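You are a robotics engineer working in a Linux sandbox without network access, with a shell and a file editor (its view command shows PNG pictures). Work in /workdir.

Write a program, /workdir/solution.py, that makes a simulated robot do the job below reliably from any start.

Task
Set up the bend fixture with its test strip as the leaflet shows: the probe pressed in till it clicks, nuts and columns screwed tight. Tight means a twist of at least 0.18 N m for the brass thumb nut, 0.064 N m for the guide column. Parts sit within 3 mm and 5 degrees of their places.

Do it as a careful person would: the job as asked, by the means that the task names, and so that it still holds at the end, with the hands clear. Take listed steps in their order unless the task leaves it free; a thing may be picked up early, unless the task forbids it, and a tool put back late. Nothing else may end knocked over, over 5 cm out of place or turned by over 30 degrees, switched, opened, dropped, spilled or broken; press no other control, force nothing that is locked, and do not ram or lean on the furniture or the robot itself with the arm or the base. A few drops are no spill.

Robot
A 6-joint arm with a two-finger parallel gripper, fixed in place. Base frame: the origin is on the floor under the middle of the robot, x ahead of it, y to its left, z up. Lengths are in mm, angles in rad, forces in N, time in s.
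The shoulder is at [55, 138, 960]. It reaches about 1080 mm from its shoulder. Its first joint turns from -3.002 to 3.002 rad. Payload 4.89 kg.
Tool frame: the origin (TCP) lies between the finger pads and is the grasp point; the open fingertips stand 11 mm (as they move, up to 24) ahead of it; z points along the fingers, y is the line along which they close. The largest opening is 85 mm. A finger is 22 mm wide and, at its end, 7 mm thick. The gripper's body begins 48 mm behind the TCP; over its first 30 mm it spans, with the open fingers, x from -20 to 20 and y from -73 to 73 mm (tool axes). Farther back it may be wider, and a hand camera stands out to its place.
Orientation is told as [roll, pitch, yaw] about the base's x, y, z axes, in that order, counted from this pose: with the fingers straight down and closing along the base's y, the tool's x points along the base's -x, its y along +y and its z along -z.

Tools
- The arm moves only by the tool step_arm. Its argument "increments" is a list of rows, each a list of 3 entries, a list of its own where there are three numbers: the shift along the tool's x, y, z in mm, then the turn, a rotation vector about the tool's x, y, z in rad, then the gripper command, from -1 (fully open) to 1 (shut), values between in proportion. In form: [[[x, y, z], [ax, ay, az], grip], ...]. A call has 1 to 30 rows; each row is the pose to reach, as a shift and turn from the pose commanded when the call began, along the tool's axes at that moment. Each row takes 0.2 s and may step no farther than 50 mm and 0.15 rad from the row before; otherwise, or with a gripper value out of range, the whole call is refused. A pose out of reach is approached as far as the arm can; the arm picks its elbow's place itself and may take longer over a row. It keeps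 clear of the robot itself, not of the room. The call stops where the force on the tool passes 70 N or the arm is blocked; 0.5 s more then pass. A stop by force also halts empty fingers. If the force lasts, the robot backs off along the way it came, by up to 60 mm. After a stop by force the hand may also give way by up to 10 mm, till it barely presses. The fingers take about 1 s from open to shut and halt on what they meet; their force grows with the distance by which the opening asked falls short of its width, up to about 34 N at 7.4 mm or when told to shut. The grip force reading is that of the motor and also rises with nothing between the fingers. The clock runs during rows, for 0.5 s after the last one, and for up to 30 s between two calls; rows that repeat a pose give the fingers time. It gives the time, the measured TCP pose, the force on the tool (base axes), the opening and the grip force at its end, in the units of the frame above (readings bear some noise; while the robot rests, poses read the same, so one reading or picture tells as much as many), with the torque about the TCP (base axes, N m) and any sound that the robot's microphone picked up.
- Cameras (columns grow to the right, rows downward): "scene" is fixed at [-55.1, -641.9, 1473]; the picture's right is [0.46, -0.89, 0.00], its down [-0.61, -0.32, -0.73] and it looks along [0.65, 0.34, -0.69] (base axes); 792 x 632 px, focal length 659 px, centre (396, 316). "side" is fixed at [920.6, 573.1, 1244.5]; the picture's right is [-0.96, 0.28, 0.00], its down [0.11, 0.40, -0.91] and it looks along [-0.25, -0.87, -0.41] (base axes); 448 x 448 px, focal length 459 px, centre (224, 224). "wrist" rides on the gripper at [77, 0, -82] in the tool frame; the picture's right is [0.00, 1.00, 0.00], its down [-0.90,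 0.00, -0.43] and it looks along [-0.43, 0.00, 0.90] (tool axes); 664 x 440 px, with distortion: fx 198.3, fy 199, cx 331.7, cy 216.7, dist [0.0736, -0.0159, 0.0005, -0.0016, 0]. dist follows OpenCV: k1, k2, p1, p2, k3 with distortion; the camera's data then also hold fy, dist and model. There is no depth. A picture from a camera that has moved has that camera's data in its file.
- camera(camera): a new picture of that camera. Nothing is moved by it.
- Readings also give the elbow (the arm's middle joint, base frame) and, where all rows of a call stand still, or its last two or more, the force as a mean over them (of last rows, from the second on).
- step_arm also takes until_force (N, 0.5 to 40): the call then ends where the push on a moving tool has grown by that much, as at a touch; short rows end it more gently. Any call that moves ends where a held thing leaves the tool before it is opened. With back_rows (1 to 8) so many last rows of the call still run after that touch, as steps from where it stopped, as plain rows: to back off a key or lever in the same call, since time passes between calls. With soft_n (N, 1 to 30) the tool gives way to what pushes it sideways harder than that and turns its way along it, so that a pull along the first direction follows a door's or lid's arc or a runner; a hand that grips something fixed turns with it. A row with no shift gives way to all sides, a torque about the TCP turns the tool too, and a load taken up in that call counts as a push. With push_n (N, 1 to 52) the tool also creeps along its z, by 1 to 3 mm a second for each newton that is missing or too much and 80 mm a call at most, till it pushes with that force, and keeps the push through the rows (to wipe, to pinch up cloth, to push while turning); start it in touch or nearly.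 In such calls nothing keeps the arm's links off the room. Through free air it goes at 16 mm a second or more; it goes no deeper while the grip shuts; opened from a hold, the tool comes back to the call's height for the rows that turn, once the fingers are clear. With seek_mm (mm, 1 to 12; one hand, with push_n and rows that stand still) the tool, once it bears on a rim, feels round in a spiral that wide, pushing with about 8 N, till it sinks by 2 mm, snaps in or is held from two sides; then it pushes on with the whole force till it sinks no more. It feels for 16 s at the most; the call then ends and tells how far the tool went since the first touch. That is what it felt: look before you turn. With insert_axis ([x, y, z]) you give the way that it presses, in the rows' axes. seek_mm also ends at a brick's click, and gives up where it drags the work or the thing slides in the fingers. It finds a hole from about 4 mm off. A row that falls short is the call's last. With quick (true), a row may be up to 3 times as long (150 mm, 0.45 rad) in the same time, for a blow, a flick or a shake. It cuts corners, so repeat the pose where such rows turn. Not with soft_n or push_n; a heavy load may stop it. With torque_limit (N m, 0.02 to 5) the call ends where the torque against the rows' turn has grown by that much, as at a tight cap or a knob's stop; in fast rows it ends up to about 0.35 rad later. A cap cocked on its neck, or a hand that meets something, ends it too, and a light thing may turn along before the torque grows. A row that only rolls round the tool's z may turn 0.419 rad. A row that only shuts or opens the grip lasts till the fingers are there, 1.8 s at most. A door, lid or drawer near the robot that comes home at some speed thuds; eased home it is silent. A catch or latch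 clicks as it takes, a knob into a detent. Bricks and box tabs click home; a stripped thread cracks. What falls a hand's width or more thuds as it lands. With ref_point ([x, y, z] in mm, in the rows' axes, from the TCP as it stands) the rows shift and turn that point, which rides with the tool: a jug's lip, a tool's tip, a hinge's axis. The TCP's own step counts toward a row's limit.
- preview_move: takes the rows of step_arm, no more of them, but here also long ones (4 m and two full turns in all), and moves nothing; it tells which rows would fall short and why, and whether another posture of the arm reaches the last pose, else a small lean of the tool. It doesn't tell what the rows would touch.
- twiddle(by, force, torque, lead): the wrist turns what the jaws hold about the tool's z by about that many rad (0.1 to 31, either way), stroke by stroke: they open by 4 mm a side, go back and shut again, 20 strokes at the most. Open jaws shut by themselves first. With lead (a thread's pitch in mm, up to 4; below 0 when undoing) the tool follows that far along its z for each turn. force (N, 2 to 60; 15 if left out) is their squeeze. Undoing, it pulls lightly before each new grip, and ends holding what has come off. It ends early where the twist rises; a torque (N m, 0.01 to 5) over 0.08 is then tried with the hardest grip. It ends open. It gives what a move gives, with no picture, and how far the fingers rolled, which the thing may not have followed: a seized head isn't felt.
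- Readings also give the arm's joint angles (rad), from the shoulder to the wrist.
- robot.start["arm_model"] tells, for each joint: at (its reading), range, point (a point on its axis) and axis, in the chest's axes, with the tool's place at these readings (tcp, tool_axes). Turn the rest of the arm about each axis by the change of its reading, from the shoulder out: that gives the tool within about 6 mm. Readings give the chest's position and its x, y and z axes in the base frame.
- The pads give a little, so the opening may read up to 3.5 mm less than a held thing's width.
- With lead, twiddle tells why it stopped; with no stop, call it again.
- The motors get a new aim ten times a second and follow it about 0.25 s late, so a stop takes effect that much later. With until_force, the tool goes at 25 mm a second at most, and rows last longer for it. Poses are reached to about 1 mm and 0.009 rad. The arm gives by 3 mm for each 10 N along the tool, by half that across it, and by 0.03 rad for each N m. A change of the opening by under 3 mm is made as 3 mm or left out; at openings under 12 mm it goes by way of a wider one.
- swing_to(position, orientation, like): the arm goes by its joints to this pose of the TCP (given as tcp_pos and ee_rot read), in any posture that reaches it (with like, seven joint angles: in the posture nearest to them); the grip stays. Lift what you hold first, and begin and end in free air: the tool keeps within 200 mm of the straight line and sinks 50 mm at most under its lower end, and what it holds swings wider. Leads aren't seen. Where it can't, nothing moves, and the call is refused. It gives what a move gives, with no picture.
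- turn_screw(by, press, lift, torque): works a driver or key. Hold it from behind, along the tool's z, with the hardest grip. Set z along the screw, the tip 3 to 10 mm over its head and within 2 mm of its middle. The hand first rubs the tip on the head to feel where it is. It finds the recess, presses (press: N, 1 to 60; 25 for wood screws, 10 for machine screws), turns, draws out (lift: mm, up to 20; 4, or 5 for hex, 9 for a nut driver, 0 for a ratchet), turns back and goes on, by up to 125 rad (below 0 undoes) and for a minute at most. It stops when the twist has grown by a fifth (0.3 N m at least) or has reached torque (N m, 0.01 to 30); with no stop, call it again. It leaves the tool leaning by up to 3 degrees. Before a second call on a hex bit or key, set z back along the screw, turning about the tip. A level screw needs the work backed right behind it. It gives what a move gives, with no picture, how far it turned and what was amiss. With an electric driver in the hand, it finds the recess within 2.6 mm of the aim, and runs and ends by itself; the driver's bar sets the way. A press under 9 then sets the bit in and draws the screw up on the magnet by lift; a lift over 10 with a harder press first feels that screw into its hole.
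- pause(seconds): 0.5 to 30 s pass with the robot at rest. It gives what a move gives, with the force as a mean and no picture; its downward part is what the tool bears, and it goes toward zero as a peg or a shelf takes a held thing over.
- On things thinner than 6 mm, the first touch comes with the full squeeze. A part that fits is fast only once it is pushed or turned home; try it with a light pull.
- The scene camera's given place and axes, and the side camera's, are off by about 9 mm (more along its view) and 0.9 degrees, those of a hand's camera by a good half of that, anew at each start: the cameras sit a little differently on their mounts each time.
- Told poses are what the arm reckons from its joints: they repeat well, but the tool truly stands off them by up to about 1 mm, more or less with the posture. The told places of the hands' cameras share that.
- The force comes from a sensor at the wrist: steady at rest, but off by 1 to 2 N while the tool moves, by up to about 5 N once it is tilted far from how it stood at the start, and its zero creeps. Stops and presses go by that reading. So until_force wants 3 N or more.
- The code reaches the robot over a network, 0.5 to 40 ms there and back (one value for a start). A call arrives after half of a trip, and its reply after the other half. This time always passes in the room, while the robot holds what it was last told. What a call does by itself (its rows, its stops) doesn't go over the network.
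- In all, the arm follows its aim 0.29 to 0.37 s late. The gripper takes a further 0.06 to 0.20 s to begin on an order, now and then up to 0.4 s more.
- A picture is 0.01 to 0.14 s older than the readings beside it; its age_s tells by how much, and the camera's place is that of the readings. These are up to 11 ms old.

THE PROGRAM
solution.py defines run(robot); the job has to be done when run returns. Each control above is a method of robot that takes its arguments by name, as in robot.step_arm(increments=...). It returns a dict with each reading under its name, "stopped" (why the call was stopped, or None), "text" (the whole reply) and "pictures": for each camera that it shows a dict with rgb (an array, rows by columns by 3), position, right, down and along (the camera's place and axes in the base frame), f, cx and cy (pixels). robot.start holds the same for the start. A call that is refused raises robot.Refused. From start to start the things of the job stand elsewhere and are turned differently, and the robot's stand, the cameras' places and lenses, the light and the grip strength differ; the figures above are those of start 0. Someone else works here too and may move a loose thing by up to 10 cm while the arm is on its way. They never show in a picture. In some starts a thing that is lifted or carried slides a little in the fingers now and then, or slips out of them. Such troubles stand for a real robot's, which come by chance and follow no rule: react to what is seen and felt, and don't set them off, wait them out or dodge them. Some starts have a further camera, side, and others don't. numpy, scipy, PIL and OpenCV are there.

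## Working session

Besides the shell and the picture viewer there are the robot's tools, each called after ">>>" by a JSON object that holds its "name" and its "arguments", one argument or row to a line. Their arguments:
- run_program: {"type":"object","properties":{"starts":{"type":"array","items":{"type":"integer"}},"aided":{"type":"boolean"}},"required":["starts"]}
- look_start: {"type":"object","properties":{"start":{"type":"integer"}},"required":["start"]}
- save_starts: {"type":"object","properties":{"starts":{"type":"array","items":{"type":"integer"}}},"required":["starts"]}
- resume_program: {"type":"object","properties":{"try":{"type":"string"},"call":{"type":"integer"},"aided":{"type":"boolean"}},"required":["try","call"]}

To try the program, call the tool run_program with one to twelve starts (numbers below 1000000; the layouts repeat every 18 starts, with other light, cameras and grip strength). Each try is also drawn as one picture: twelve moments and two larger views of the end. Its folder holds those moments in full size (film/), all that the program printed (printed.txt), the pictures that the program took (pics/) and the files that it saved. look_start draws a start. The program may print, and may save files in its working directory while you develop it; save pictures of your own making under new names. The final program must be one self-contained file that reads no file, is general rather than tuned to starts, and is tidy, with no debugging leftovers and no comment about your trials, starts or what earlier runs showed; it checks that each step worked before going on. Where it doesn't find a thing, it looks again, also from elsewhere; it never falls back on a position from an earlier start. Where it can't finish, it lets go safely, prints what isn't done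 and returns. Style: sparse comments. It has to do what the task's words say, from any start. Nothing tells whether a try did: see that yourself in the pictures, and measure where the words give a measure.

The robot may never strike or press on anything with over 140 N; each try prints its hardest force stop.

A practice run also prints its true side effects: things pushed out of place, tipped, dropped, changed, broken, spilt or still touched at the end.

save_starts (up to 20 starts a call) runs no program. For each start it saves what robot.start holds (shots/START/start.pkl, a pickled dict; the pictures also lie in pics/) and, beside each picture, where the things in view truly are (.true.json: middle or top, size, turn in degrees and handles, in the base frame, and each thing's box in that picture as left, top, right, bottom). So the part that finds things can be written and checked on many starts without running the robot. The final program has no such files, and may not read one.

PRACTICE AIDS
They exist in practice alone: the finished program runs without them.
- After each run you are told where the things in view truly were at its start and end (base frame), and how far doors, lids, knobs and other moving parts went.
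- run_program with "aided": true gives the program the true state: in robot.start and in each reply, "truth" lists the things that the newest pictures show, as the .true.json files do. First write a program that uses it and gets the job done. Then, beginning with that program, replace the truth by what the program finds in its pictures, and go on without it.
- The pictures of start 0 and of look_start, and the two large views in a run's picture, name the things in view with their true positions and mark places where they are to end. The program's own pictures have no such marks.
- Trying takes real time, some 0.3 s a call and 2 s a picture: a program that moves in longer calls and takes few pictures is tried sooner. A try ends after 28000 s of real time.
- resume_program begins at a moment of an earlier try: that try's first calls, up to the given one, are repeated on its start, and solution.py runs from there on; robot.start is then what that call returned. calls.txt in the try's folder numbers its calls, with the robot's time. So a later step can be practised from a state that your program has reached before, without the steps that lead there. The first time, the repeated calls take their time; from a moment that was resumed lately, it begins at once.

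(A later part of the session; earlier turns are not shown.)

```bash
cd /workdir; cat src/d_view.py src/e_arm.py
```

```text
# ---------------------------------------------------------------- pictures

SURE = 0.27


class View:
    """A picture with its camera; mount corrects the camera's told place."""

    def __init__(self, picture, mount=None, width=None):
        axes = np.array([picture["right"], picture["down"], picture["along"]], float).T
        self.told = pose(picture["position"], Rotation.from_matrix(axes).as_matrix())
        self.rgb = np.asarray(picture["rgb"], np.float32)
        self.f = np.array([picture["f"], picture.get("fy") or picture["f"]], float)
        self.c = np.array([picture["cx"], picture["cy"]], float) - 0.5
        self.dist = np.zeros(5) if picture.get("dist") is None else np.array(picture["dist"], float)
        self.width, self.classes = width, None
        self.mount(np.eye(4) if mount is None else mount)

    def mount(self, correction):
        self.pose = self.told @ correction
        self.tool = self.told @ inv(CAMERA)
        blocked = np.zeros(self.rgb.shape[:2], np.uint8)
        if self.width is not None:
            corners = apply(self.tool, hand_shape(round(self.width)).corners)
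            for box in corners[:88].reshape(-1, 8, 3):
                uv = self.project(box, clip=False)
                cv2.fillConvexPoly(blocked, cv2.convexHull(uv.round().astype(np.int32)), 1)
            blocked = cv2.dilate(blocked, np.ones((3, 3), np.uint8))
        blocked[:3] = blocked[-3:] = blocked[:, :3] = blocked[:, -3:] = 1
        self.free = blocked == 0

    @property
    def eye(self):
        return self.pose[:3, 3]

    def project(self, P, clip=True):
        Q = (P - self.eye) @ self.pose[:3, :3]
        depth = np.maximum(Q[..., 2], 1.0)
        x, y = Q[..., 0] / depth, Q[..., 1] / depth
        k1, k2, p1, p2, k3 = self.dist
        r2 = np.minimum(x * x + y * y, 3.9)
        gain = 1 + r2 * (k1 + r2 * (k2 + r2 * k3))
        uv = np.stack([x * gain + 2 * p1 * x * y + p2 * (r2 + 2 * x * x),
                       y * gain + 2 * p2 * x * y + p1 * (r2 + 2 * y * y)], -1) * self.f + self.c
        return np.where((r2 < 3.9)[..., None], uv, -9.0) if clip else uv

    def at(self, image, uv):
        h, w = self.free.shape
        return image[np.clip(uv[..., 1] + 0.5, 0, h - 1).astype(int), np.clip(uv[..., 0] + 0.5, 0, w - 1).astype(int)]

    def sees(self, P):
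        return self.at(self.free, self.project(P))

    def colours(self, white):
        """A bit for each colour that a pixel may have. A small glaring patch may be steel."""
        if self.classes is None:
            rgb = cv2.GaussianBlur(self.rgb, (0, 0), 0.7) + 3
            rgb /= white[rgb.mean(2).astype(int)]
            r, g, b = (rgb / rgb.mean(2, keepdims=True)).transpose(2, 0, 1)
            u, v = r - g, (r + g) / 2 - b
            measures = np.degrees(np.arctan2(v, u)) % 360, np.hypot(u, v), rgb.max(2)
            self.classes = np.zeros(r.shape, np.uint16)
            for colour, *ranges in COLOURS:
                fits = np.all([(lo <= m) & (m <= hi) for m, (lo, hi) in zip(measures, ranges)], 0)
                self.classes[fits] |= 1 << colour
            light = rgb.mean(2)
            usual = cv2.morphologyEx(cv2.blur(light, (5, 5)), cv2.MORPH_OPEN, np.ones((55, 55)))
            self.classes[(light > 1.12 * usual.clip(0.95)) & (measures[1] < 0.2)] |= 1 << STEEL
        return self.classes

    def contour(self, shape, T, others=()):
        """The visible edge points of a shape at pose T, with their pixels and the normals in the picture."""
        P, tangent = shape.contour(apply(inv(T), self.eye))
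        world = apply(T, P)
        uv = self.project(world)
        along = self.project(apply(T, P + 0.1 * tangent)) - uv
        length = np.linalg.norm(along, axis=1) * np.linalg.norm(world - self.eye, axis=1) / self.f[0]
        keep = self.at(self.free, uv) & (length > 0.035) & ~self.covered(world, others)
        return world[keep], uv[keep], unit(along[keep] @ [[0, 1], [-1, 0]])

    def pull(self, P, uv, normal):
        """By how many pixels edge points move along their normals for a millimetre along each axis."""
        pull = np.stack([dot(self.project(P + 0.1 * e) - uv, normal) * 10 for e in (X, Y, Z)], 1)
        return pull * (abs(pull).max(1, keepdims=True) < 20)

    def covered(self, P, others):
        hidden = np.zeros(len(P), bool)
        ray = unit(P - self.eye)
        for shape, T in others:
            near = np.linalg.norm(np.cross(ray, apply(T, shape.centre) - self.eye), axis=1) < shape.radius
            if near.any():
                hidden[near] |= shape.hides(apply(inv(T), P[near] - 4 * ray[near]), apply(inv(T), self.eye), 0.3)
        return hidden

    def edges(self, uv, normal, span):
        """The best edge within span pixels of each point along its normal: offset and strength."""
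        if not len(uv):
            return np.zeros(0), np.zeros(0)
        s = np.arange(-np.ceil(span) - 1.5, np.ceil(span) + 1.6, 0.5)
        line = uv[:, None] + normal[:, None] * s[:, None]
        side = (normal @ [[0, 1], [-1, 0]])[:, None]
        taps = [(line + k * side).astype(np.float32) for k in (-0.8, 0, 0.8)]
        light = (sum(cv2.remap(self.rgb, q, None, cv2.INTER_CUBIC) for q in taps).clip(1) / 765) ** 2.2
        step = (light[:, 2:] - light[:, :-2]) * 116 / (light.mean(1, keepdims=True) + 0.004) ** 0.545
        G = np.sqrt((step ** 2).mean(2))
        a, b, c = G[:, :-2], G[:, 1:-1], G[:, 2:]
        offset = s[2:-2] + 0.25 * (a - c) / np.minimum(a - 2 * b + c, -1e-6)
        strength = b ** 2 / (b ** 2 + 7.0 ** 2)
        merit = ((b >= a) & (b >= c)) * strength * b ** 0.3 * np.exp(-(s[2:-2] / span) ** 2)
        pick = np.arange(len(uv)), merit.argmax(1)
        found = merit[pick] > 0
        return offset[pick] * found, strength[pick] * found


def table_white(views, frame):
    """The table top's colour, with the tint that it takes at each brightness."""
    P = grid((-520, -190), (520, 160), 12).reshape(-1, 3)
    P = apply(frame, P[BED.distance(P) > 25])
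    rgb = np.vstack([view.at(view.rgb, view.project(P[view.sees(P)])) for view in views]) + 3
    light = rgb.mean(1)
    tint = rgb / light[:, None]
    bare = abs(tint - np.median(tint[light >= np.median(light)], 0)).max(1) < 0.08
    for _ in range(3):
        slope, base = np.polyfit(light[bare], tint[bare], 1)
        bare = abs(tint - base - light[:, None] * slope).max(1) < 0.035
    usual = np.median(light[bare])
    return usual * (base + np.arange(260.0).clip(0.6 * usual)[:, None] * slope)


def closest(views, point, count, seen=True):
    views = [view for view in views if not seen or view.sees(point)]
    return sorted(views, key=lambda view: np.linalg.norm(view.eye - point))[:count]


def fit(shape, T, views, spans=(4, 3, 2, 1.5, 1), slack=(20, 20, 20, 0.5, 0.5, 0.5), others=(), axes=np.eye(3)):
    """Moves a shape till its edges lie on those in the views. Slack tells how far it may shift and turn."""
    moved, firm = np.zeros(6), np.diag(1 / np.square(slack))
    for span in spans:
        middle = apply(T, shape.centre)
        J, gaps, weights = [np.zeros((0, 6))], [[]], [[]]
        for view in views:
            world, uv, normal = view.contour(shape, T, others)
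            if len(world) > 3:
                pull = view.pull(world, uv, normal)
                J.append(np.c_[pull @ axes, np.cross(world - middle, pull) @ axes])
                offset, strength = view.edges(uv, normal, span)
                gaps.append(offset)
                weights.append(strength)
        J, gaps, weights = np.vstack(J), np.concatenate(gaps), np.concatenate(weights)
        step = np.zeros(6)
        for scale in (0.8, 0.5, 0.35, 0.35):
            w = 2 * weights / (1 + ((gaps - J @ step) / (scale * span)) ** 2) ** 2 / span
            step = np.linalg.solve((J.T * w) @ J + firm, (J.T * w) @ gaps - firm @ moved)
        moved += step
        T = shifted(turned(T, axes @ step[3:], middle), axes @ step[:3])
    return T


def edge_support(shape, T, views, others=()):
    """The share of a shape's visible edges that the views bear out."""
    marks = []
    for view in views:
        _, uv, normal = view.contour(shape, T, others)
        offset, strength = view.edges(uv, normal, 1.5)
        marks.extend(strength * np.exp(-(offset / 0.9) ** 2))
    return np.sum(marks) / max(len(marks), 0.35 * len(shape.edges) * len(views) ** 0.5, 1)


def colour_support(shape, T, views, white, others=()):
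    """The share of a shape's visible skin that has its colour. Metal counts only where it mirrors the ceiling."""
    marks = [np.full(2, 0.5)]
    skin = shape.skin[shape.skin[:, 6] >= 0]
    for view in views:
        eye = apply(inv(T), view.eye)
        ray = unit(eye - skin[:, :3])
        facing = (ray * skin[:, 3:6]).sum(1)
        mirrored = (2 * facing[:, None] * skin[:, 3:6] - ray) @ T[2, :3]
        shown = skin[(facing > 0.35) & ((skin[:, 6] < BLACK) | (mirrored > 0.2))]
        shown = shown[~shape.hides(shown[:, :3], eye)]
        P = apply(T, shown[:, :3])
        keep = view.sees(P) & ~view.covered(P, others)
        marks.append(view.at(view.colours(white), view.project(P[keep])) >> shown[keep, 6].astype(int) & 1)
    return np.concatenate(marks).mean()


def calibrate(views, bed, mount, spans):
    """Finds the wrist camera's true mount and the bed's pose together, from views of the bed."""
    firm = np.diag(1 / np.square([8, 8, 12, 0.02, 0.02, 0.02, 50, 50, 50, 1]))
    for span in spans:
        J, gaps, weights = [], [], []
        for view in views:
            view.mount(mount)
            world, uv, normal = view.contour(BED_FACE, bed)
            pull, R = view.pull(world, uv, normal), view.pose[:3, :3]
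            J.append(np.c_[-pull @ R, -np.cross(world - view.eye, pull) @ R,
                           pull, np.cross(world - bed[:3, 3], pull)[:, 2]])
            offset, strength = view.edges(uv, normal, span)
            gaps.append(offset)
            weights.append(strength)
        J, gaps, weights = np.vstack(J), np.concatenate(gaps), np.concatenate(weights)
        moved, step = np.r_[mount[:3, 3], rotvec(mount), np.zeros(4)], np.zeros(10)
        for scale in (1, 0.6, 0.4, 0.3):
            w = weights / (1 + ((gaps - J @ step) / (scale * span)) ** 2)
            step = np.linalg.solve((J.T * w) @ J + firm, (J.T * w) @ gaps - firm @ moved)
        mount = mount @ pose(step[:3], rot(step[3:6]))
        bed = shifted(bed @ turn(step[9] * Z), step[6:9])
    for view in views:
        view.mount(mount)
    return mount, bed


# ---------------------------------------------------------------- the arm

class Kinematics:
    """Closed-form inverse kinematics for the elbow-up posture, with the lengths of the told model."""

    def __init__(self, start):
        model = start["arm_model"]
        chest = pose(start["chest position"], np.array(start["chest axes"]).T)
        P, axes = apply(chest, model["point"]), unit(model["axis"]) @ chest[:3, :3].T
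        P[6] = P[5] + (P[6] - P[5]) @ axes[5] * axes[5]
        flat = P - np.outer((P - P[0]) @ axes[1], axes[1])
        self.base, self.offset = P[0], (P[6] - P[0]) @ axes[1]
        self.upper, self.fore, self.wrist = (np.linalg.norm(flat[j] - flat[i]) for i, j in ((1, 3), (3, 4), (4, 6)))
        self.hand = np.linalg.norm(apply(chest, model["tcp"]) - P[6])
        self.limits = np.delete(np.array(model["range"]), 2, 0) + (0.15, -0.15)
        self.limits[2, 0], self.limits[4] = 0.25, (0.58, 2.56)

    def solve(self, poses):
        """Joint angles and points along the links for tool poses. Beyond reach the elbow comes out straight."""
        x, y, z, tcp = np.moveaxis(np.asarray(poses)[..., :3, :], -1, 0)
        flange = tcp - self.hand * z
        out = flange - self.base
        q1 = heading(out) - np.arcsin(np.minimum(self.offset / np.linalg.norm(out[..., :2], axis=-1), 1))
        u = np.stack([np.cos(q1), np.sin(q1), 0 * q1], -1)
        n = np.cross(Z, u)
        w = unit(np.cross(z, n))
        wrist = flange - self.wrist * w - self.offset * n
        a, b = dot(wrist - self.base, u), dot(wrist - self.base, Z)
        bend = np.clip((a * a + b * b - self.upper ** 2 - self.fore ** 2) / (2 * self.upper * self.fore), -1, 1)
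        q3 = np.arccos(bend)
        q2 = np.arctan2(a, b) - np.arctan2(self.fore * np.sin(q3), self.upper + self.fore * bend)
        q = [q1, q2, q3, q2 + q3 + np.arctan2(dot(z, u), -dot(z, Z)), np.arccos(np.clip(dot(z, n), -1, 1)),
             np.arctan2(dot(w, y), -dot(w, x))]
        elbow = self.base + self.upper * (np.sin(q2)[..., None] * u + np.cos(q2)[..., None] * Z)
        links = [flange - 45 * z] + [flange - k * w for k in (0, 70, 140)] + [wrist + k * n for k in (-25, 55)]
        links += [wrist + k * (elbow - wrist) for k in (0.15, 0.3, 0.5, 0.75)]
        return np.stack(q, -1), np.stack(links, -2)

    def able(self, poses):
        q, links = self.solve(poses)
        off_stand = np.linalg.norm(links[..., :6, :2], axis=-1).min(-1) > 300
        return off_stand & ((q > self.limits[:, 0]) & (q < self.limits[:, 1])).all(-1)

    def drawn_in(self, poses):
        """The poses, moved toward the robot as far as it takes to reach them."""
        poses = np.array(poses)
        for _ in range(100):
            far = self.solve(poses)[0][:, 2] < self.limits[2, 0] - 0.04
            if not far.any():
                break
            poses[far, :2, 3] -= 3 * unit(poses[far, :2, 3] - self.base[:2])
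        return poses

    def path(self, A, B):
        """Poses on a straight line from A to B, rolling the way that the last joint allows."""
        tip = swing(A[:3, 2], B[:3, 2])
        roll = rotvec((rot(tip) @ A[:3, :3]).T @ B[:3, :3])[2]

        def between(count):
            return [pose(A[:3, 3] + t * (B - A)[:3, 3], rot(t * tip) @ A[:3, :3] @ rot(t * roll * Z))
                    for t in np.linspace(0, 1, count)]

        last = self.solve(between(9))[0][:, 5]
        roll += last[-1] - np.unwrap(last)[-1]
        return between(int(max(apart(A, B)[0] / 27, np.hypot(np.linalg.norm(tip), roll) / 0.135)) + 2)[1:]


class Arm:
    def __init__(self, robot):
        self.robot = robot
        self.kinematics = Kinematics(robot.start)
        self.mount = np.eye(4)
        self.offsets = []
        self.read(robot.start)
        self.aim = self.pose
        self.opening = min(85.0, self.width)

    def read(self, reply):
        self.told = pose(reply["tcp_pos"], Rotation.from_euler("xyz", reply["ee_rot"]).as_matrix() @ DOWN)
        self.pose = shifted(self.told, np.mean(self.offsets, 0)) if self.offsets else self.told
        self.width, self.text = reply["grip_width"], reply["text"]
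        return reply

    def look(self):
        """A wrist picture. Its place is the finer reading of the tool's pose, and sets the frame for all."""
        view = View(self.robot.camera(camera="wrist")["pictures"]["wrist"], self.mount, self.width)
        self.offsets.append(view.tool[:3, 3] - self.told[:3, 3])
        self.pose = view.tool
        return view

    def rows(self, poses, **options):
        """Runs through the poses, one a row. True if nothing stopped it."""
        grip = float(np.clip(1 - self.opening / 42.5, -1, 1))
        for i in range(0, len(poses), 30):
            steps = [inv(self.aim) @ T for T in poses[i:i + 30]]
            reply = self.read(self.robot.step_arm(
                increments=[[T[:3, 3].tolist(), rotvec(T).tolist(), grip] for T in steps], **options))
            self.aim = self.aim @ steps[-1]
            stopped = reply["stopped"] or "out of reach" in self.text
            if stopped or "push_n" in options:
                self.aim = self.pose
                return not stopped
        return True

    def line(self, T, step=20.0, **options):
        shift, angle = apart(self.aim, T)
        n = int(max(shift / step, angle / 0.12)) + 1
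        return self.rows([blend(self.aim, T, (i + 1) / n) for i in range(n)], **options)

    def creep(self, T):
        """Comes down to a pose in two steps, each of which makes up for the error that is left."""
        for height in (3, 0):
            self.aim = self.pose
            self.line(raised(T, height), 8)

    def touch(self, T, force=5.0):
        """Goes straight down till it bears. Gives the height that is left above T."""
        self.line(raised(self.aim, T[2, 3] - 3.5 - self.aim[2, 3]), 1.8, until_force=force)
        return self.pose[2, 3] - T[2, 3]

    def push(self, T, force, seek):
        """Feels round for a hole beneath and pushes into it. Gives the height that is left above T."""
        self.rows([self.aim] * 3, push_n=force, seek_mm=seek, insert_axis=(-self.aim[2, :3]).tolist())
        return self.pose[2, 3] - T[2, 3]

    def grip(self, opening):
        self.opening = opening
        self.rows([self.aim])
        return self.width

    def twiddle(self, torque):
        """Screws on for a while. True once the twist has reached the torque."""
        self.read(self.robot.twiddle(by=25, force=15, torque=torque, lead=PITCH))
        self.aim, self.opening = self.pose, self.width
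        return "rose to the torque" in self.text
```

```bash
cd /workdir; cat src/f_world.py src/g_plan.py src/y_log.py tmp/dev.py
```

```text
# ---------------------------------------------------------------- the bench

DBG = []  #D
FLAT = (20, 20, 1e-3, 1e-5, 1e-5, 0.5)
SEATED = (20, 20, 0.3, 0.01, 0.01, 0.5)


class Thing:
    def __init__(self, shape, T, kind=None, in_holder=False):
        self.shape, self.pose, self.kind = shape, T, kind
        self.in_holder, self.placed = in_holder, False

    @property
    def middle(self):
        return apply(self.pose, self.shape.centre)


class Relief:
    """The heights of things above the table, one cell a millimetre."""
    LO, HI = np.array([-750, -400]), np.array([750, 500])

    def __init__(self, frame, things, under=None):
        self.local = inv(frame)
        heights = np.zeros((self.HI - self.LO)[::-1], np.float32) if under is None else under.maps[0].copy()
        for thing in things:
            T = self.local @ thing.pose
            corners = apply(T, thing.shape.corners)[:, :2]
            lo, hi = np.clip([corners.min(0) - 1, corners.max(0) + 2], self.LO, self.HI).astype(int)
            (i, j), (k, m) = lo - self.LO, hi - self.LO
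            if k > i and m > j:
                top = thing.shape.top(apply(inv(T), grid(lo, hi, 1)), T[2, :3])
                heights[j:m, i:k] = np.maximum(heights[j:m, i:k], top)
        self.maps = {0: heights}

    def room(self, P, margin=0):
        """The height of points above everything within the margin around them."""
        if margin not in self.maps:
            form = cv2.MORPH_ELLIPSE if margin < 8 else cv2.MORPH_RECT
            change = cv2.dilate if margin > 0 else cv2.erode
            self.maps[margin] = change(self.maps[0], cv2.getStructuringElement(form, (2 * abs(margin) + 1,) * 2))
        Q = apply(self.local, P)
        cell = np.clip(Q[..., :2] - self.LO + 0.5, 0, self.HI - self.LO - 1).astype(int)
        return Q[..., 2] - self.maps[margin][cell[..., 1], cell[..., 0]]

    def settle(self, shape, T):
        """The pose in which a shape comes to rest when let down from T."""
        P = apply(T, shape.points)
        middle = P[:len(shape.skin)].mean(0)
        P = P[P[:, 2] < middle[2] + 1]
        slopes = grid((-0.32, -0.32), (0.33, 0.33), 0.02).reshape(-1, 3)
        lifts = (slopes @ (middle - P).T - self.room(P, -1)).max(1)
        k = np.argmin(lifts + np.linalg.norm(slopes, axis=1))
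        return raised(turned(T, np.cross(slopes[k], Z), middle), lifts[k])


def stamp(layer, shape, colour, T, step):
    """How much better a top view matches inside than around the shape, for every shift of pose T."""
    P = apply(T, shape.skin[:, :3])
    top = (shape.skin[:, 3:6] @ T[2, :3] > 0.6) & (shape.skin[:, 6] == colour)
    top = P[top & ~shape.hides(shape.skin[:, :3], 1e4 * T[2, :3])]
    n = int(shape.radius / step) + 4
    cells = grid((-n, -n), (n + 1, n + 1), 1)[..., :2] * step
    gap, nearest = cKDTree(top[:, :2]).query(cells)
    beside = cKDTree(P[:, :2]).query(cells)[0]
    inside, around = gap < 0.72 * shape.step, (beside > shape.step) & (beside < shape.step + 2.2 * step)
    kernel = inside / max(inside.sum(), 1) - around / around.sum()
    levels = np.round(top[nearest, 2] / 5) * 5
    return sum(cv2.filter2D(layer(level), -1, kernel * (levels == level)) for level in np.unique(levels[kernel != 0]))


def peaks(layer, shape, colour, poses, cells, count):
    """The best matches as (score, pose), with up to three turns for each place."""
    step = cells[0, 1, 0] - cells[0, 0, 0]
    scores = np.array([stamp(layer, shape, colour, T, step) for T in poses])
    size = (len(poses) // 8 * 2 + 1, *(int(0.5 * shape.radius / step) * 2 + 1,) * 2)
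    best = np.argwhere((scores == ndimage.maximum_filter(scores, size, mode="wrap")) & (scores > 0.08))
    found = []
    for k, i, j in sorted(best, key=lambda index: -scores[tuple(index)]):
        if sum(np.linalg.norm(apply(T, shape.centre)[:2] - cells[i, j, :2]) < shape.radius for _, T in found) < 3:
            found.append((scores[k, i, j], shifted(poses[k], cells[i, j])))
        if len(found) == count:
            break
    return found


def find_bed(view, middle, size, heights):
    """The bed's likeliest pose in one picture, as a dark slab at one of these heights, and its support."""
    light = view.rgb[..., 0]
    cells = grid(middle[:2] - size, middle[:2] + size, 6)
    guesses = []
    for height in heights:
        uv = view.project(cells + (height + BED_TOP) * Z)
        top, seen = view.at(light, uv), view.at(view.free, uv)
        around = ndimage.grey_closing(ndimage.median_filter(top * seen, 5), 33)
        dark = np.where(seen, np.clip(4.4 - 5 * top / (around + 1), 0, 1), 0.3)
        guesses += peaks(lambda _: dark, BED, BLACK, spins(36)[:18], cells + height * Z, 5)
    guesses.sort(key=lambda guess: -guess[0])
    fits = [fit(BED, T, [view], (10, 8, 6, 4, 3, 2, 1.5), (60, 60, 60, 1e-5, 1e-5, 0.5)) for _, T in guesses]
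    return best([(edge_support(BED, T, [view]), T) for T in fits] + [(0, None)])


class Bench:
    """What is known of the table. Its frame lies under the bed, with y leading away from the robot."""

    def __init__(self, frame):
        self.frame = frame
        self.bed = Thing(BED, frame)
        self.leaflet = Thing(LEAFLET, frame @ pose((0, 186, 6), rot(1.055 * X)))
        self.boards, self.holders, self.parts = [], [], []
        self.ground = Relief(frame, [self.bed, self.leaflet, Thing(UNCHARTED, frame)])
        self.letdowns = []
        self.outline = self.white = None

    def relief(self, without=()):
        return Relief(self.frame, [part for part in self.parts if part not in without], self.ground)

    def others(self, *without):
        things = [self.bed, self.leaflet] + self.holders + self.parts
        return [(thing.shape, thing.pose) for thing in things if thing not in without]

    def inland(self, cells):
        """How far places in the bench's frame lie from the table's edge."""
        return np.minimum(cells[..., :2] - self.outline[0], self.outline[1] - cells[..., :2]).min(-1)

    def layers(self, views, cells):
        """A function that tells how well the views agree on a colour at a height over the cells."""
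        local = inv(self.leaflet.pose)
        behind = apply(local @ self.frame, cells).reshape(-1, 3)
        shown = [~LEAFLET.hides(behind, apply(local, view.eye), 2).reshape(cells.shape[:2]) for view in views]

        @functools.cache
        def samples(level):
            P = apply(self.frame, cells + level * Z)
            pixels = [view.project(P) for view in views]
            weights = np.multiply(shown, [view.at(view.free, uv) * (300 ** 2 / ((P - view.eye) ** 2).sum(-1)) ** 2
                                          for view, uv in zip(views, pixels)])
            colours = [view.at(view.colours(self.white), uv) for view, uv in zip(views, pixels)]
            return np.array(colours), (weights / (sum(weights) + 0.05)).astype(np.float32)

        @functools.cache
        def layer(colour, level):
            colours, weights = samples(level)
            return ((colours >> colour & 1) * weights).sum(0)
        return layer

    def chart(self, views):
        """Finds the table's outline, the leaflet, the kit boards and the parts in their holders."""
        self.white = table_white(views, self.frame)
        cells = grid(Relief.LO, Relief.HI, 3)
        layer = self.layers(views, cells)
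        bare = layer(TABLE, 0) + layer(GREEN, 0) > 0.5
        inner = (abs(cells[..., 0]) > 220) & (abs(cells[..., 0]) < 560), abs(cells[..., 1]) < 190
        self.outline = np.array([Relief.LO, Relief.HI], float)
        for axis, band in enumerate(inner[::-1]):
            along = cells[..., axis].mean(axis)
            off = along[(bare & band).sum(axis) < 0.55 * band.sum(axis)]
            beyond = (420, 180)[axis]
            self.outline[:, axis] = off[off < -beyond].max(initial=along[0]), off[off > beyond].min(initial=along[-1])

        near = closest(views, self.leaflet.pose[:3, 3], 8, seen=False)
        tries = [fit(LEAFLET, shifted(self.leaflet.pose, self.frame[:3, :3] @ (x, y, 0)), near, (8, 6, 4, 3, 2), FLAT)
                 for x in range(-45, 46, 15) for y in (-15, 0, 15)]
        self.leaflet.pose = max(tries, key=lambda T: edge_support(LEAFLET, T, near))

        seats, self.boards, self.holders = [], [], []
        self.parts = [part for part in self.parts if part.placed]
        for side in (-1, 1):
            green = layer(GREEN, 5) * (side * cells[..., 0] > 0)
            for _, T in peaks(lambda _: green, BOARD, GREEN, spins(48)[np.arange(-12, 12)], cells, 1):
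                T = self.frame @ T
                T = fit(BOARD, T, closest(views, T[:3, 3], 6), (8, 6, 4, 3, 2, 1.5), FLAT)
                self.boards.append(Thing(BOARD, T))
                self.holders.append(Thing(holders_shape(side), T))
                seats += [(KINDS[name], T @ pose((side * x, y, z))) for name, (x, y, z) in HOLDERS.items()]
        self.ground = Relief(self.frame, [self.bed, self.leaflet] + self.boards + self.holders)
        for kind, T in seats:
            near = closest(views, T[:3, 3], 4)
            found = fit(kind.shape, T, near, (3, 2, 1.5, 1), FLAT, self.others())
            if self.score(kind, found, near, self.others()) > SURE and apart(T, found)[0] < 5:
                self.parts.append(Thing(kind.shape, found, kind, in_holder=True))

    def register(self, view, held=()):
        """Ties a view to the bed. Gives the bed's shift as the arm reckons it in that posture."""
        seen = fit(BED_FACE, self.frame, [view], (3, 2, 1.5, 1, 1), (2, 2, 1, 1e-5, 1e-5, 0.01),
                   self.others(self.bed) + list(held))
        view.pose = self.frame @ inv(seen) @ view.pose
        return seen @ inv(self.frame)

    def score(self, kind, T, views, others):
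        """How well the views bear out a part at this pose, from 0 to 1. A place where it was not to be had counts less."""
        colour = colour_support(kind.shape, T, views, self.white, others)
        doubt = sum(name == kind.name and np.linalg.norm(apply(T, kind.shape.centre) - point) < 6
                    for name, point in self.letdowns)
        return edge_support(kind.shape, T, views, others) * min(1.0, 0.2 + 1.2 * colour) * 0.75 ** doubt

    def refine(self, kind, T, views, others, relief):
        """Fits a part, as resting on what is known unless the views speak against it. Gives score and pose."""
        shape = kind.shape
        free = fit(shape, T, views, others=others)
        up = max(np.vstack([kind.ups @ S[:3, :3] for S in kind.same]), key=lambda u: u @ free[2, :3])
        if kind.round and abs(up[2]) < 0.5:
            up = unit(free[2, :3] * (1, 1, 0))
        level = turned(free, swing(free[:3, :3] @ up, Z), apply(free, shape.centre))
        resting = fit(shape, relief.settle(shape, level), views, (3, 2, 1.5, 1), FLAT, others)
        sunk = -np.percentile(relief.room(apply(free, shape.skin[:, :3])), 1)
        doubt = 0.05 + 0.03 * max(0, abs(sunk) - 1.5)
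        return best([(self.score(kind, resting, views, others), resting),
                     (self.score(kind, free, views, others) - doubt, free)])

    def review(self, part, views):
        """Fits a loose part anew. Gives its score, and the best one of a pose that it might be mistaken for."""
        kind, others = part.kind, self.others(part)
        if part.in_holder:
            part.pose = fit(kind.shape, part.pose, views, slack=SEATED, others=others)
            return self.score(kind, part.pose, views, others), 0
        relief = self.relief([other for other in self.parts if not other.placed])
        fits = [self.refine(kind, part.pose @ T, views, others, relief) for T in kind.lookalikes]
        score, part.pose = best(fits)
        return score, max([rival for rival, T in fits if kind.miss(T, part.pose)[1] > 0.5], default=0)

    def search(self, names, views, around=None, size=170):
        """Looks for loose parts, on the whole table or around a point; adds and gives those found."""
        middle = None if around is None else apply(inv(self.frame), around)[:2]
        cells = grid((-660, -260), (660, 360), 3) if around is None else grid(middle - size, middle + size, 2.5)
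        known = self.relief([part for part in self.parts if not part.placed])
        cells[..., 2] = ndimage.median_filter(-known.room(apply(self.frame, cells)), 9)
        layer, found = self.layers(views, cells), []
        for kind in (kind for name, kind in KINDS.items() for _ in range(names.count(name))):
            steel = kind.colour in (STEEL, BLACK)
            alike = [self.leaflet] + [self.bed] * steel + self.holders * (kind.name in ("roller", "washer"))
            cover = Relief(self.frame, alike + [part for part in self.parts if steel or not part.placed])
            vacant = (cover.room(apply(self.frame, cells * (1, 1, 0)), 2) > -1) & (cells[..., 1] > self.outline[0, 1])
            fits = []
            for i, up in enumerate(kind.ups):
                for match, T in peaks(lambda level: layer(kind.colour, level) * vacant,
                                      kind.shape, kind.colour, kind.rests(up, 24), cells, 4 if i else 10):
                    T = known.settle(kind.shape, self.frame @ T)
                    near = closest(views, apply(T, kind.shape.centre), 4)
                    score, T = self.refine(kind, T, near, self.others(), known)
                    DBG.append((kind.name, match, score, T))  #D
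                    merit = score + 0.3 * (match - 0.6) - 0.03 * (i > 0)
                    if merit > SURE and not self.taken(kind.shape, T):
                        fits.append((merit, T))
            if fits:
                part = Thing(kind.shape, best(fits)[1], kind)
                self.review(part, closest(views, part.middle, 4))
                self.parts.append(part)
                found.append(part)
        return found

    def taken(self, shape, T):
        P = apply(T, shape.skin[:, :3] - 1.2 * shape.skin[:, 3:6])
        return any(np.mean(part.shape.distance(apply(inv(part.pose), P)) < 0) > 0.12 for part in self.parts)

    def missing(self):
        wanted = collections.Counter(step.name for step in STEPS)
        return list((wanted - collections.Counter(part.kind.name for part in self.parts)).elements())


# ---------------------------------------------------------------- planning

STEEPEST = 0.97
# Spare opening, margin around the fingers, and what it costs to make do with so little.
ROOM = ((4, 0, 3.2), (7, 1, 1.4), (10, 2, 0.5), (14, 3, 0.0))

Grasps = collections.namedtuple("Grasps", "poses widths costs")
Stance = collections.namedtuple("Stance", "part tool width opening")
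Move = collections.namedtuple("Move", "cost take leave final")


@functools.cache
def grasps_of(kind):
    """Tool poses in a part's own frame; those that cover more of a patch cost less."""
    found, seen = [], set()
    for axis, width, lo, hi, cost in kind.grips:
        patch = np.array(list(itertools.product(*(np.unique(np.linspace(a, b, 9)) for a, b in zip(lo, hi)))))
        for y, pitch in itertools.product((axis, -axis), np.arange(48) * PI / 24):
            z = rot(pitch * y) @ np.roll(axis, 1)
            middle = pose(patch.mean(0), np.c_[np.cross(y, z), y, z])
            if kind.key(middle) in seen:
                continue
            seen.add(kind.key(middle))
            across, _, along = apply(inv(middle), patch).T
            depths = np.r_[along.max() + np.array([8, 5, 2.5, 0.4]), along.max() * np.array([0.8, 0.5, 0.25, 0])]
            for aside, depth in itertools.product((0, -4, 4, -8, 8), np.unique(depths.round(1))):
                borne = np.mean(np.clip((depth - along + 1) / 3, 0, 1) * np.clip((12 - abs(across - aside)) / 3, 0, 1))
                G = middle @ pose((aside, 0, depth - reach(width)))
                hand = hand_shape(round(width) + 3)
                if borne > 0.35 and hand.distance(apply(inv(G), kind.shape.points[::5])).min() > 0.5:
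                    found.append((G, width, cost + 3 * (1 - borne) + 0.07 * abs(aside) + 0.01 * depth))
    return Grasps(*map(np.array, zip(*found)))


class Site:
    """The ways in which the hand can hold a part at one pose. Room is checked only when a way is asked for."""

    def __init__(self, planner, kind, T, relief, grasps, final=False):
        self.relief, self.grasps, self.drop = relief, grasps, 1.2 * final
        self.parts = T @ kind.same
        self.tools = self.parts[:, None] @ grasps.poses
        downward = self.tools[..., 2, 2] < -np.cos(STEEPEST)
        tools, kinematics = self.tools[downward], planner.kinematics
        q, links = kinematics.solve(tools)
        able = kinematics.able(tools) & kinematics.able(raised(tools, 70)) & (relief.room(links, 50).min(-1) > 60)
        cost = 3 * (1 + tools[:, 2, 2]) + 2 * abs(tools[:, 2, 1]) + 0.04 * abs(q[:, 5]) + 2 * (0.55 - q[:, 2]).clip(0)
        cost += 0.6 * final * (tools[:, 2, 2] > -0.999)
        for failed in planner.failures:
            cost += (np.linalg.norm((tools - failed)[:, :3, 3], axis=1) < 25) * (dot(tools[:, :3, 1], failed[:3, 1]) > 0.9)
        self.cost = np.full(downward.shape, np.inf)
        self.cost[downward] = np.where(able, cost, np.inf)
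        self.least, self.stances = self.cost.min(0), {}

    def stance(self, g):
        if g not in self.stances:
            width, live = round(self.grasps.widths[g]), np.flatnonzero(np.isfinite(self.cost[:, g]))
            self.least[g], self.stances[g] = np.inf, None
            for spare, margin, extra in ROOM:
                shut, wide = hand_shape(width), hand_shape(width + spare)
                for points, around, under in ((shut.fingers, margin, 0.7 - self.drop), (wide.fingers, margin, -self.drop),
                                              (wide.body, 3 + 3 * margin, 2 + 2 * margin)):
                    live = live[self.relief.room(apply_each(self.tools[live, g], points), around).min(-1) > under]
                if not len(live):
                    break
                s = live[self.cost[live, g].argmin()]
                if self.cost[s, g] + extra < self.least[g]:
                    self.least[g] = self.cost[s, g] + extra
                    self.stances[g] = Stance(self.parts[s], self.tools[s, g], self.grasps.widths[g], width + spare)
        return self.stances[g]


def cheapest(*sites):
    """The cost of the best grasp that serves at all these sites, and its stance at each."""
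    while True:
        total = sites[0].grasps.costs + sum(site.least for site in sites)
        g = total.argmin()
        unchecked = [site for site in sites if g not in site.stances]
        if not unchecked or np.isinf(total[g]):
            return total[g], *(site.stances.get(g) for site in sites)
        unchecked[0].stance(g)


class Planner:
    def __init__(self, kinematics, bench):
        self.kinematics, self.bench = kinematics, bench
        self.failures = []

    def clear(self, poses, points, relief):
        return (relief.room(apply_each(np.array(poses), points), 16).min() > 12
                and relief.room(self.kinematics.solve(poses)[1], 55).min() > 65)

    def route(self, A, B, points):
        """The lowest way from A to B on which these points of the tool's frame touch nothing."""
        relief, path = self.bench.relief(), self.kinematics.path
        for height in min(A[2, 3], B[2, 3]) + np.arange(0, 400, 12):
            a, b = (raised(T, max(0, height - T[2, 3])) for T in (A, B))
            if self.clear(self.kinematics.drawn_in([a] + path(a, b)), points, relief):
                climb, descent = path(A, a) * int(height > A[2, 3]), path(b, B) * int(height > B[2, 3])
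                return self.kinematics.drawn_in(climb + path(a, b) + descent)
        raise Trouble("there is no free way for the arm")

    def lookout(self, point, distance, now, points, facing=None):
        """A tool pose from which the camera sees the point past the fingers."""
        over = np.cross(unit((point - self.kinematics.base) * (1, 1, 0)), Z)
        options = np.array(list(itertools.product((0, 0.2, 0.4, 0.6), np.arange(12) * PI / 6, (0, 30, 60, 100, 160))))
        turns = [rot(tilt * over) @ rot((heading(-now[:3, 0]) + yaw) * Z) @ DOWN for tilt, yaw, _ in options]
        poses = np.array([pose(point - R @ (CAMERA[:3, 3] + (distance + extra) * SIGHT), R)
                          for R, extra in zip(turns, options[:, 2])])
        if facing is None:
            roll = self.kinematics.solve(poses)[0][:, 5] - self.kinematics.solve(now)[0][5]
        else:
            roll = wrap(heading(poses[:, :3, 0]) - facing)
        cost = 1.5 * options[:, 0] + options[:, 2] / 80 + 0.4 * abs(roll)
        relief, able = self.bench.relief(), self.kinematics.able(poses)
        return next((poses[i] for i in np.argsort(cost) if able[i] and self.clear([poses[i]], points, relief)), None)

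    def stops(self, kind, relief, grasps):
        """Sites for setting a part down on a free and handy piece of the table."""
        cells = grid((-540, -210), (540, 160), 4)
        P = apply(self.bench.frame, cells)
        free = ndimage.distance_transform_edt((relief.room(P, 2) > -0.5) & (self.bench.inland(cells) > 15)) * 4
        awkward = (abs(np.linalg.norm((P - self.kinematics.base)[..., :2], axis=-1) - 650) - 70).clip(0)
        merit = np.minimum(free, kind.shape.radius + 45) - 0.03 * np.linalg.norm(cells, axis=-1) - 0.15 * awkward
        spot = P.reshape(-1, 3)[merit.argmax()]
        return [Site(self, kind, shifted(T, spot), relief, grasps)
                for up in kind.ups[:kind.stable] for T in kind.rests(up, 8)]

    def move(self, part, goal, without=()):
        """The next move of a part: to its goal, or to the table for a better grasp. No goal means out of the way."""
        kind, grasps, relief = part.kind, grasps_of(part.kind), self.bench.relief([part, *without])
        start = Site(self, kind, part.pose, relief, grasps)
        if goal is None:
            return Move(*min((cheapest(start, stop) for stop in self.stops(kind, relief, grasps)), key=first), False)
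        end = Site(self, kind, goal, relief, grasps, final=True)
        link = functools.cache(cheapest)
        move = Move(*link(start, end), True)
        stops = self.stops(kind, relief, grasps) if move.cost > 4 else []
        for count in (1, 2):
            for via in itertools.permutations(stops, count) if move.cost > 4 * count else ():
                cost = 2 * count
                for a, b in zip((via[-1], start, *via), (end, *via)):
                    cost += link(a, b)[0] if cost < move.cost else 0
                if cost < move.cost:
                    move = Move(cost, *link(start, via[0])[1:], False)
        return move



import pickle, time, traceback
np.set_printoptions(suppress=True, linewidth=200, precision=2)
KIND={'bend fixture bed':'bed','support block':'block','thick washer':'washer','support roller':'roller','stop pin':'pin','bronze bush':'bush','brass test strip':'strip','loading head':'head','load pad':'pad','deflection probe':'probe','brass thumb nut':'nut','guide column':'column'}
class Rec:
    def __init__(s,r): s.r=r; s.start=r.start; s.Refused=r.Refused; s.log=[]; s.last=r.start; s.tag='cal'; s.extra={}; s.n=0; s.lines=[]; s.F=None
    def __getattr__(s,name):
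        def f(**kw):
            out=getattr(s.r,name)(**kw); s.n+=1
            if name=='camera':
                c=dict(out['pictures'][kw['camera']]); c.update(s.extra); c.update(tag=s.tag,n=s.n,cam=kw['camera'],read={k:v for k,v in s.last.items() if k not in('pictures','truth')},truth=out.get('truth'))
                c['png']=cv2.imencode('.png',c.pop('rgb'))[1]
                B=s.F.bench; c['mount']=s.F.arm.mount
                if B: c['bench']=dict(frame=B.frame,leaflet=B.leaflet.pose,boards=[b.pose for b in B.boards],white=B.white,outline=B.outline,parts=[(p.kind.name,p.pose,p.in_holder,p.placed) for p in B.parts])
                s.log.append(c)
            elif name!='preview_move':
                s.last=out
                o={k:v for k,v in kw.items() if k not in('increments','insert_axis')}
                extra=[l for l in out['text'].split('\n') if l.split(':')[0] not in('t','tcp_pos','ee_rot','force','mean force','wrist_torque','grip_width','gripper_force','joint angles','elbow','chest position','chest axes','stops so far') and not l.startswith('joints allow')]
                if extra or name=='twiddle' or 'push_n' in o or np.linalg.norm(out['force'])>9: s.lines.append(f"      #{s.n} t{out['t']} {name} {o} p{out['tcp_pos']} F{out.get('mean force',out['force'])} M{out['wrist_torque']} w{out['grip_width']} "+' | '.join(extra).replace('; the commanded pose is now the measured one',''))
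            return out
        return f
def note(*a): REC.lines.append(f"{REC.n} t{REC.last['t']:.0f} "+' '.join(str(x) for x in a))
def tag(t,**kw): REC.tag=t; REC.extra=kw
def miss(part,T): d,a=part.kind.miss(part.pose,T); return f'{d:.1f}mm {np.degrees(a):.1f}deg'
def tilt(T): return round(float(np.degrees(np.arccos(min(1,-T[2,2])))))
_print=print
def print(*a): note('!!',*a); _print(f"t{REC.last['t']:.0f}",*a)
_run=run; _init=Fitter.__init__
def _i(s,r): _init(s,r); r.F=s
Fitter.__init__=_i
def run(robot):
    global REC
    REC=Rec(robot)
    try: _run(REC)
    except Exception: print(traceback.format_exc()[-700:])
    finally:
        pickle.dump(REC.log,open('log.pkl','wb')); open('notes.txt','w').write('\n'.join(REC.lines)+'\n')
import sys,os,glob,time; sys.path.insert(0,'/workdir/tmp')
from u import *
from truth import truth
for f in sorted(glob.glob('/workdir/src/[a-w]_*.py')): exec(compile(open(f).read(),f,'exec'))
np.set_printoptions(suppress=True,linewidth=200,precision=2)
KIND={'bend fixture bed':'bed','support block':'block','thick washer':'washer','support roller':'roller','stop pin':'pin','bronze bush':'bush','brass test strip':'strip','loading head':'head','load pad':'pad','deflection probe':'probe','brass thumb nut':'nut','guide column':'column'}
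SHAPES={k:v.shape for k,v in KINDS.items()};SHAPES['bed']=BED
def cal(s):
    m=np.load(f'/workdir/tmp/cal{s}.npy'); return pose(m[:3],rot(m[3:6])),pose(m[10:13]-[0,0,20],rot(m[15]*Z))
def mkview(c,mount):
    v=View(c,mount,c['read']['grip_width']) if c.get('cam','wrist')=='wrist' else View(c); v.tag=c['tag']; return v
def sviews(s,tags=('sur',)):
    return [mkview(c,cal(s)[0]) for c in logs(4 if s<3 else 5 if s<15 else 6,s) if c['tag'] in tags]
def tpose(t):
    k=KIND[t['name']];S=SHAPES[k];R=rot(np.radians(t['yaw'])*Z)
    if k=='roller': R=R@rot(PI/2*X)
    elif t['tilt']>170: R=R@rot(PI*X)
    return pose(t['centre'],R)@pose(-S.centre)
def over(v,items,centre,r,size=300,others=()):
    u=v.project(np.array([centre,centre+v.pose[:3,0]*r],float)); rp=max(8,int(abs(u[1,0]-u[0,0]))); k=size/(2*rp); o=u[0]-rp
    im=cv2.warpAffine(v.rgb,np.array([[k,0,-o[0]*k],[0,k,-o[1]*k]]),(size,size),flags=cv2.INTER_CUBIC).clip(0,255).astype(np.uint8)
    for S,T in items:
        for q in (v.contour(S,T,others)[1]-o)*k: cv2.circle(im,(int(round(q[0]*4)),int(round(q[1]*4))),4,(255,0,255),-1,cv2.LINE_AA,2)
    return im
def whole(v,items,k=1.5):
    im=v.rgb.copy(); im[~v.free]=im[~v.free]*.8+[40,0,0]; im=cv2.resize(im.clip(0,255).astype(np.uint8),None,fx=k,fy=k,interpolation=cv2.INTER_CUBIC)
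    for S,T in items:
        for q in (v.contour(S,T)[1]+.5)*k-.5: cv2.circle(im,(int(round(q[0]*4)),int(round(q[1]*4))),2,(255,0,255),-1,cv2.LINE_AA,2)
    return im
def L(run,s):
    l=logs(run,s)
    for c in l:
        if 'png' in c: c['rgb']=cv2.imdecode(c['png'],1)
    return l
def vw(c): return mkview(c,c['mount'])
def bench_at(c):
    b=c['bench'];B=Bench(b['frame']);B.leaflet.pose=b['leaflet'];B.white=b['white'];B.outline=b['outline']
    for side,T in zip((-1,1),b['boards']): B.boards.append(Thing(BOARD,T)); B.holders.append(Thing(holders_shape(side),T))
    B.ground=Relief(B.frame,[B.bed,B.leaflet]+B.boards+B.holders)
    for n,T,h,p in b['parts']: B.parts.append(Thing(KINDS[n].shape,T,KINDS[n],h)); B.parts[-1].placed=p
    return B
```

```bash
cd /workdir; for s in 19 21 30; do echo "=== $s"; awk '/== STEP washer/{f=1} f' runs/014_start$s/notes.txt | head -22 | cut -c1-220; done
```

```text
=== 19
136 t221 == STEP washer 1
140 t227 inspect washer 0.78 0 0.6mm 0.0deg
140 t227 move 0.5 True 0 0 33
142 t231 hover 0.78 0.81 0.3mm 0.0deg
147 t236 width 2.8 off [ 0.67  0.04 -0.19]
148 t238 !! Trying again: the fingers did not close on the washer as they should.
153 t242 inspect washer 0.02 0 1.1mm 0.0deg
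165 t259 inspect washer 0.83 0 0.2mm 0.0deg
165 t259 move 1.0 True 0 0 33
167 t262 hover 0.83 0.7 0.1mm 0.0deg
172 t267 width 19.2 off [-0.81  0.54  0.5 ]
175 t272 hold 0.8 0.01 [ 0.08  0.   -0.03] -0.0
175 t272 drift [ 0.11 -0.06  0.01]
      #178 t278.1 step_arm {'until_force': 5.0} p[593.1, -383.5, 794.2] F[0.5, 0.5, 0.9] M[-0.07, 0.05, -0.01] w19.2 stopped in row 14: the force on the tool changed by as much as was asked; the commanded pose now lies o
178 t278 touch 0.2
184 t285 verify washer 0.43 0.43 [-0.03  0.    0.52] 0.1
184 t285 == STEP washer -1
214 t320 survey 15 missing ['washer']
244 t367 survey 15 missing ['washer']
274 t414 survey 15 missing ['washer']
304 t461 survey 15 missing ['washer']
304 t461 !! Trying again: no washer was found.
=== 21
138 t230 == STEP washer 1
142 t236 inspect washer 0.81 0 0.9mm 0.0deg
142 t236 move 0.6 True 0 0 33
144 t242 hover 0.81 0.78 0.5mm 0.0deg
149 t247 width 0.0 off [-0.9   0.78 -2.61]
150 t249 !! Trying again: the fingers did not close on the washer as they should.
155 t255 inspect washer 0.2 0 1.1mm 0.0deg
167 t269 inspect washer 0.75 0 0.9mm 4.6deg
167 t269 move 0.6 True 5 0 33
169 t271 hover 0.8 0.77 0.2mm 0.1deg
174 t277 width 0.0 off [-0.39  0.41 -2.02]
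175 t279 !! Trying again: the fingers did not close on the washer as they should.
180 t284 inspect washer 0.59 0 1.2mm 4.4deg
180 t284 move 0.6 True 7 0 33
182 t286 hover 0.85 0.68 0.1mm 0.0deg
187 t292 width 0.0 off [ 0.11  0.19 -2.06]
188 t294 !! Trying again: the fingers did not close on the washer as they should.
193 t299 inspect washer 0.43 0 1.1mm 6.8deg
193 t299 move 0.8 True 4 0 33
195 t305 hover 0.86 0.7 0.1mm 0.4deg
200 t311 width 0.0 off [ 0.03  0.06 -2.9 ]
201 t312 !! Trying again: the fingers did not close on the washer as they should.
=== 30
137 t216 == STEP washer 1
141 t222 inspect washer 0.82 0 0.6mm 0.0deg
141 t222 move 1.1 True 0 0 33
143 t226 hover 0.82 0.81 0.2mm 0.1deg
148 t231 width 0.0 off [ 0.35  0.03 -2.18]
149 t233 !! Trying again: the fingers did not close on the washer as they should.
154 t239 inspect washer 0.61 0 0.4mm 0.0deg
154 t239 move 1.1 True 0 0 33
156 t243 hover 0.82 0.78 0.1mm 0.0deg
161 t248 width 0.0 off [-0.14  0.05 -2.1 ]
162 t250 !! Trying again: the fingers did not close on the washer as they should.
167 t255 inspect washer 0.51 0 1.9mm 0.0deg
167 t255 move 1.1 True 0 0 33
169 t258 hover 0.9 0.86 0.1mm 0.1deg
174 t264 width 0.0 off [-0.46  0.02 -1.82]
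175 t266 !! Trying again: the fingers did not close on the washer as they should.
180 t271 inspect washer 0.36 0 0.3mm 0.0deg
180 t271 move 1.1 True 0 0 33
182 t274 hover 0.85 0.77 0.1mm 0.1deg
187 t279 width 0.0 off [-0.75 -0.14 -1.75]
188 t281 !! Trying again: the fingers did not close on the washer as they should.
193 t286 inspect washer 0.26 0 0.3mm 0.0deg
```

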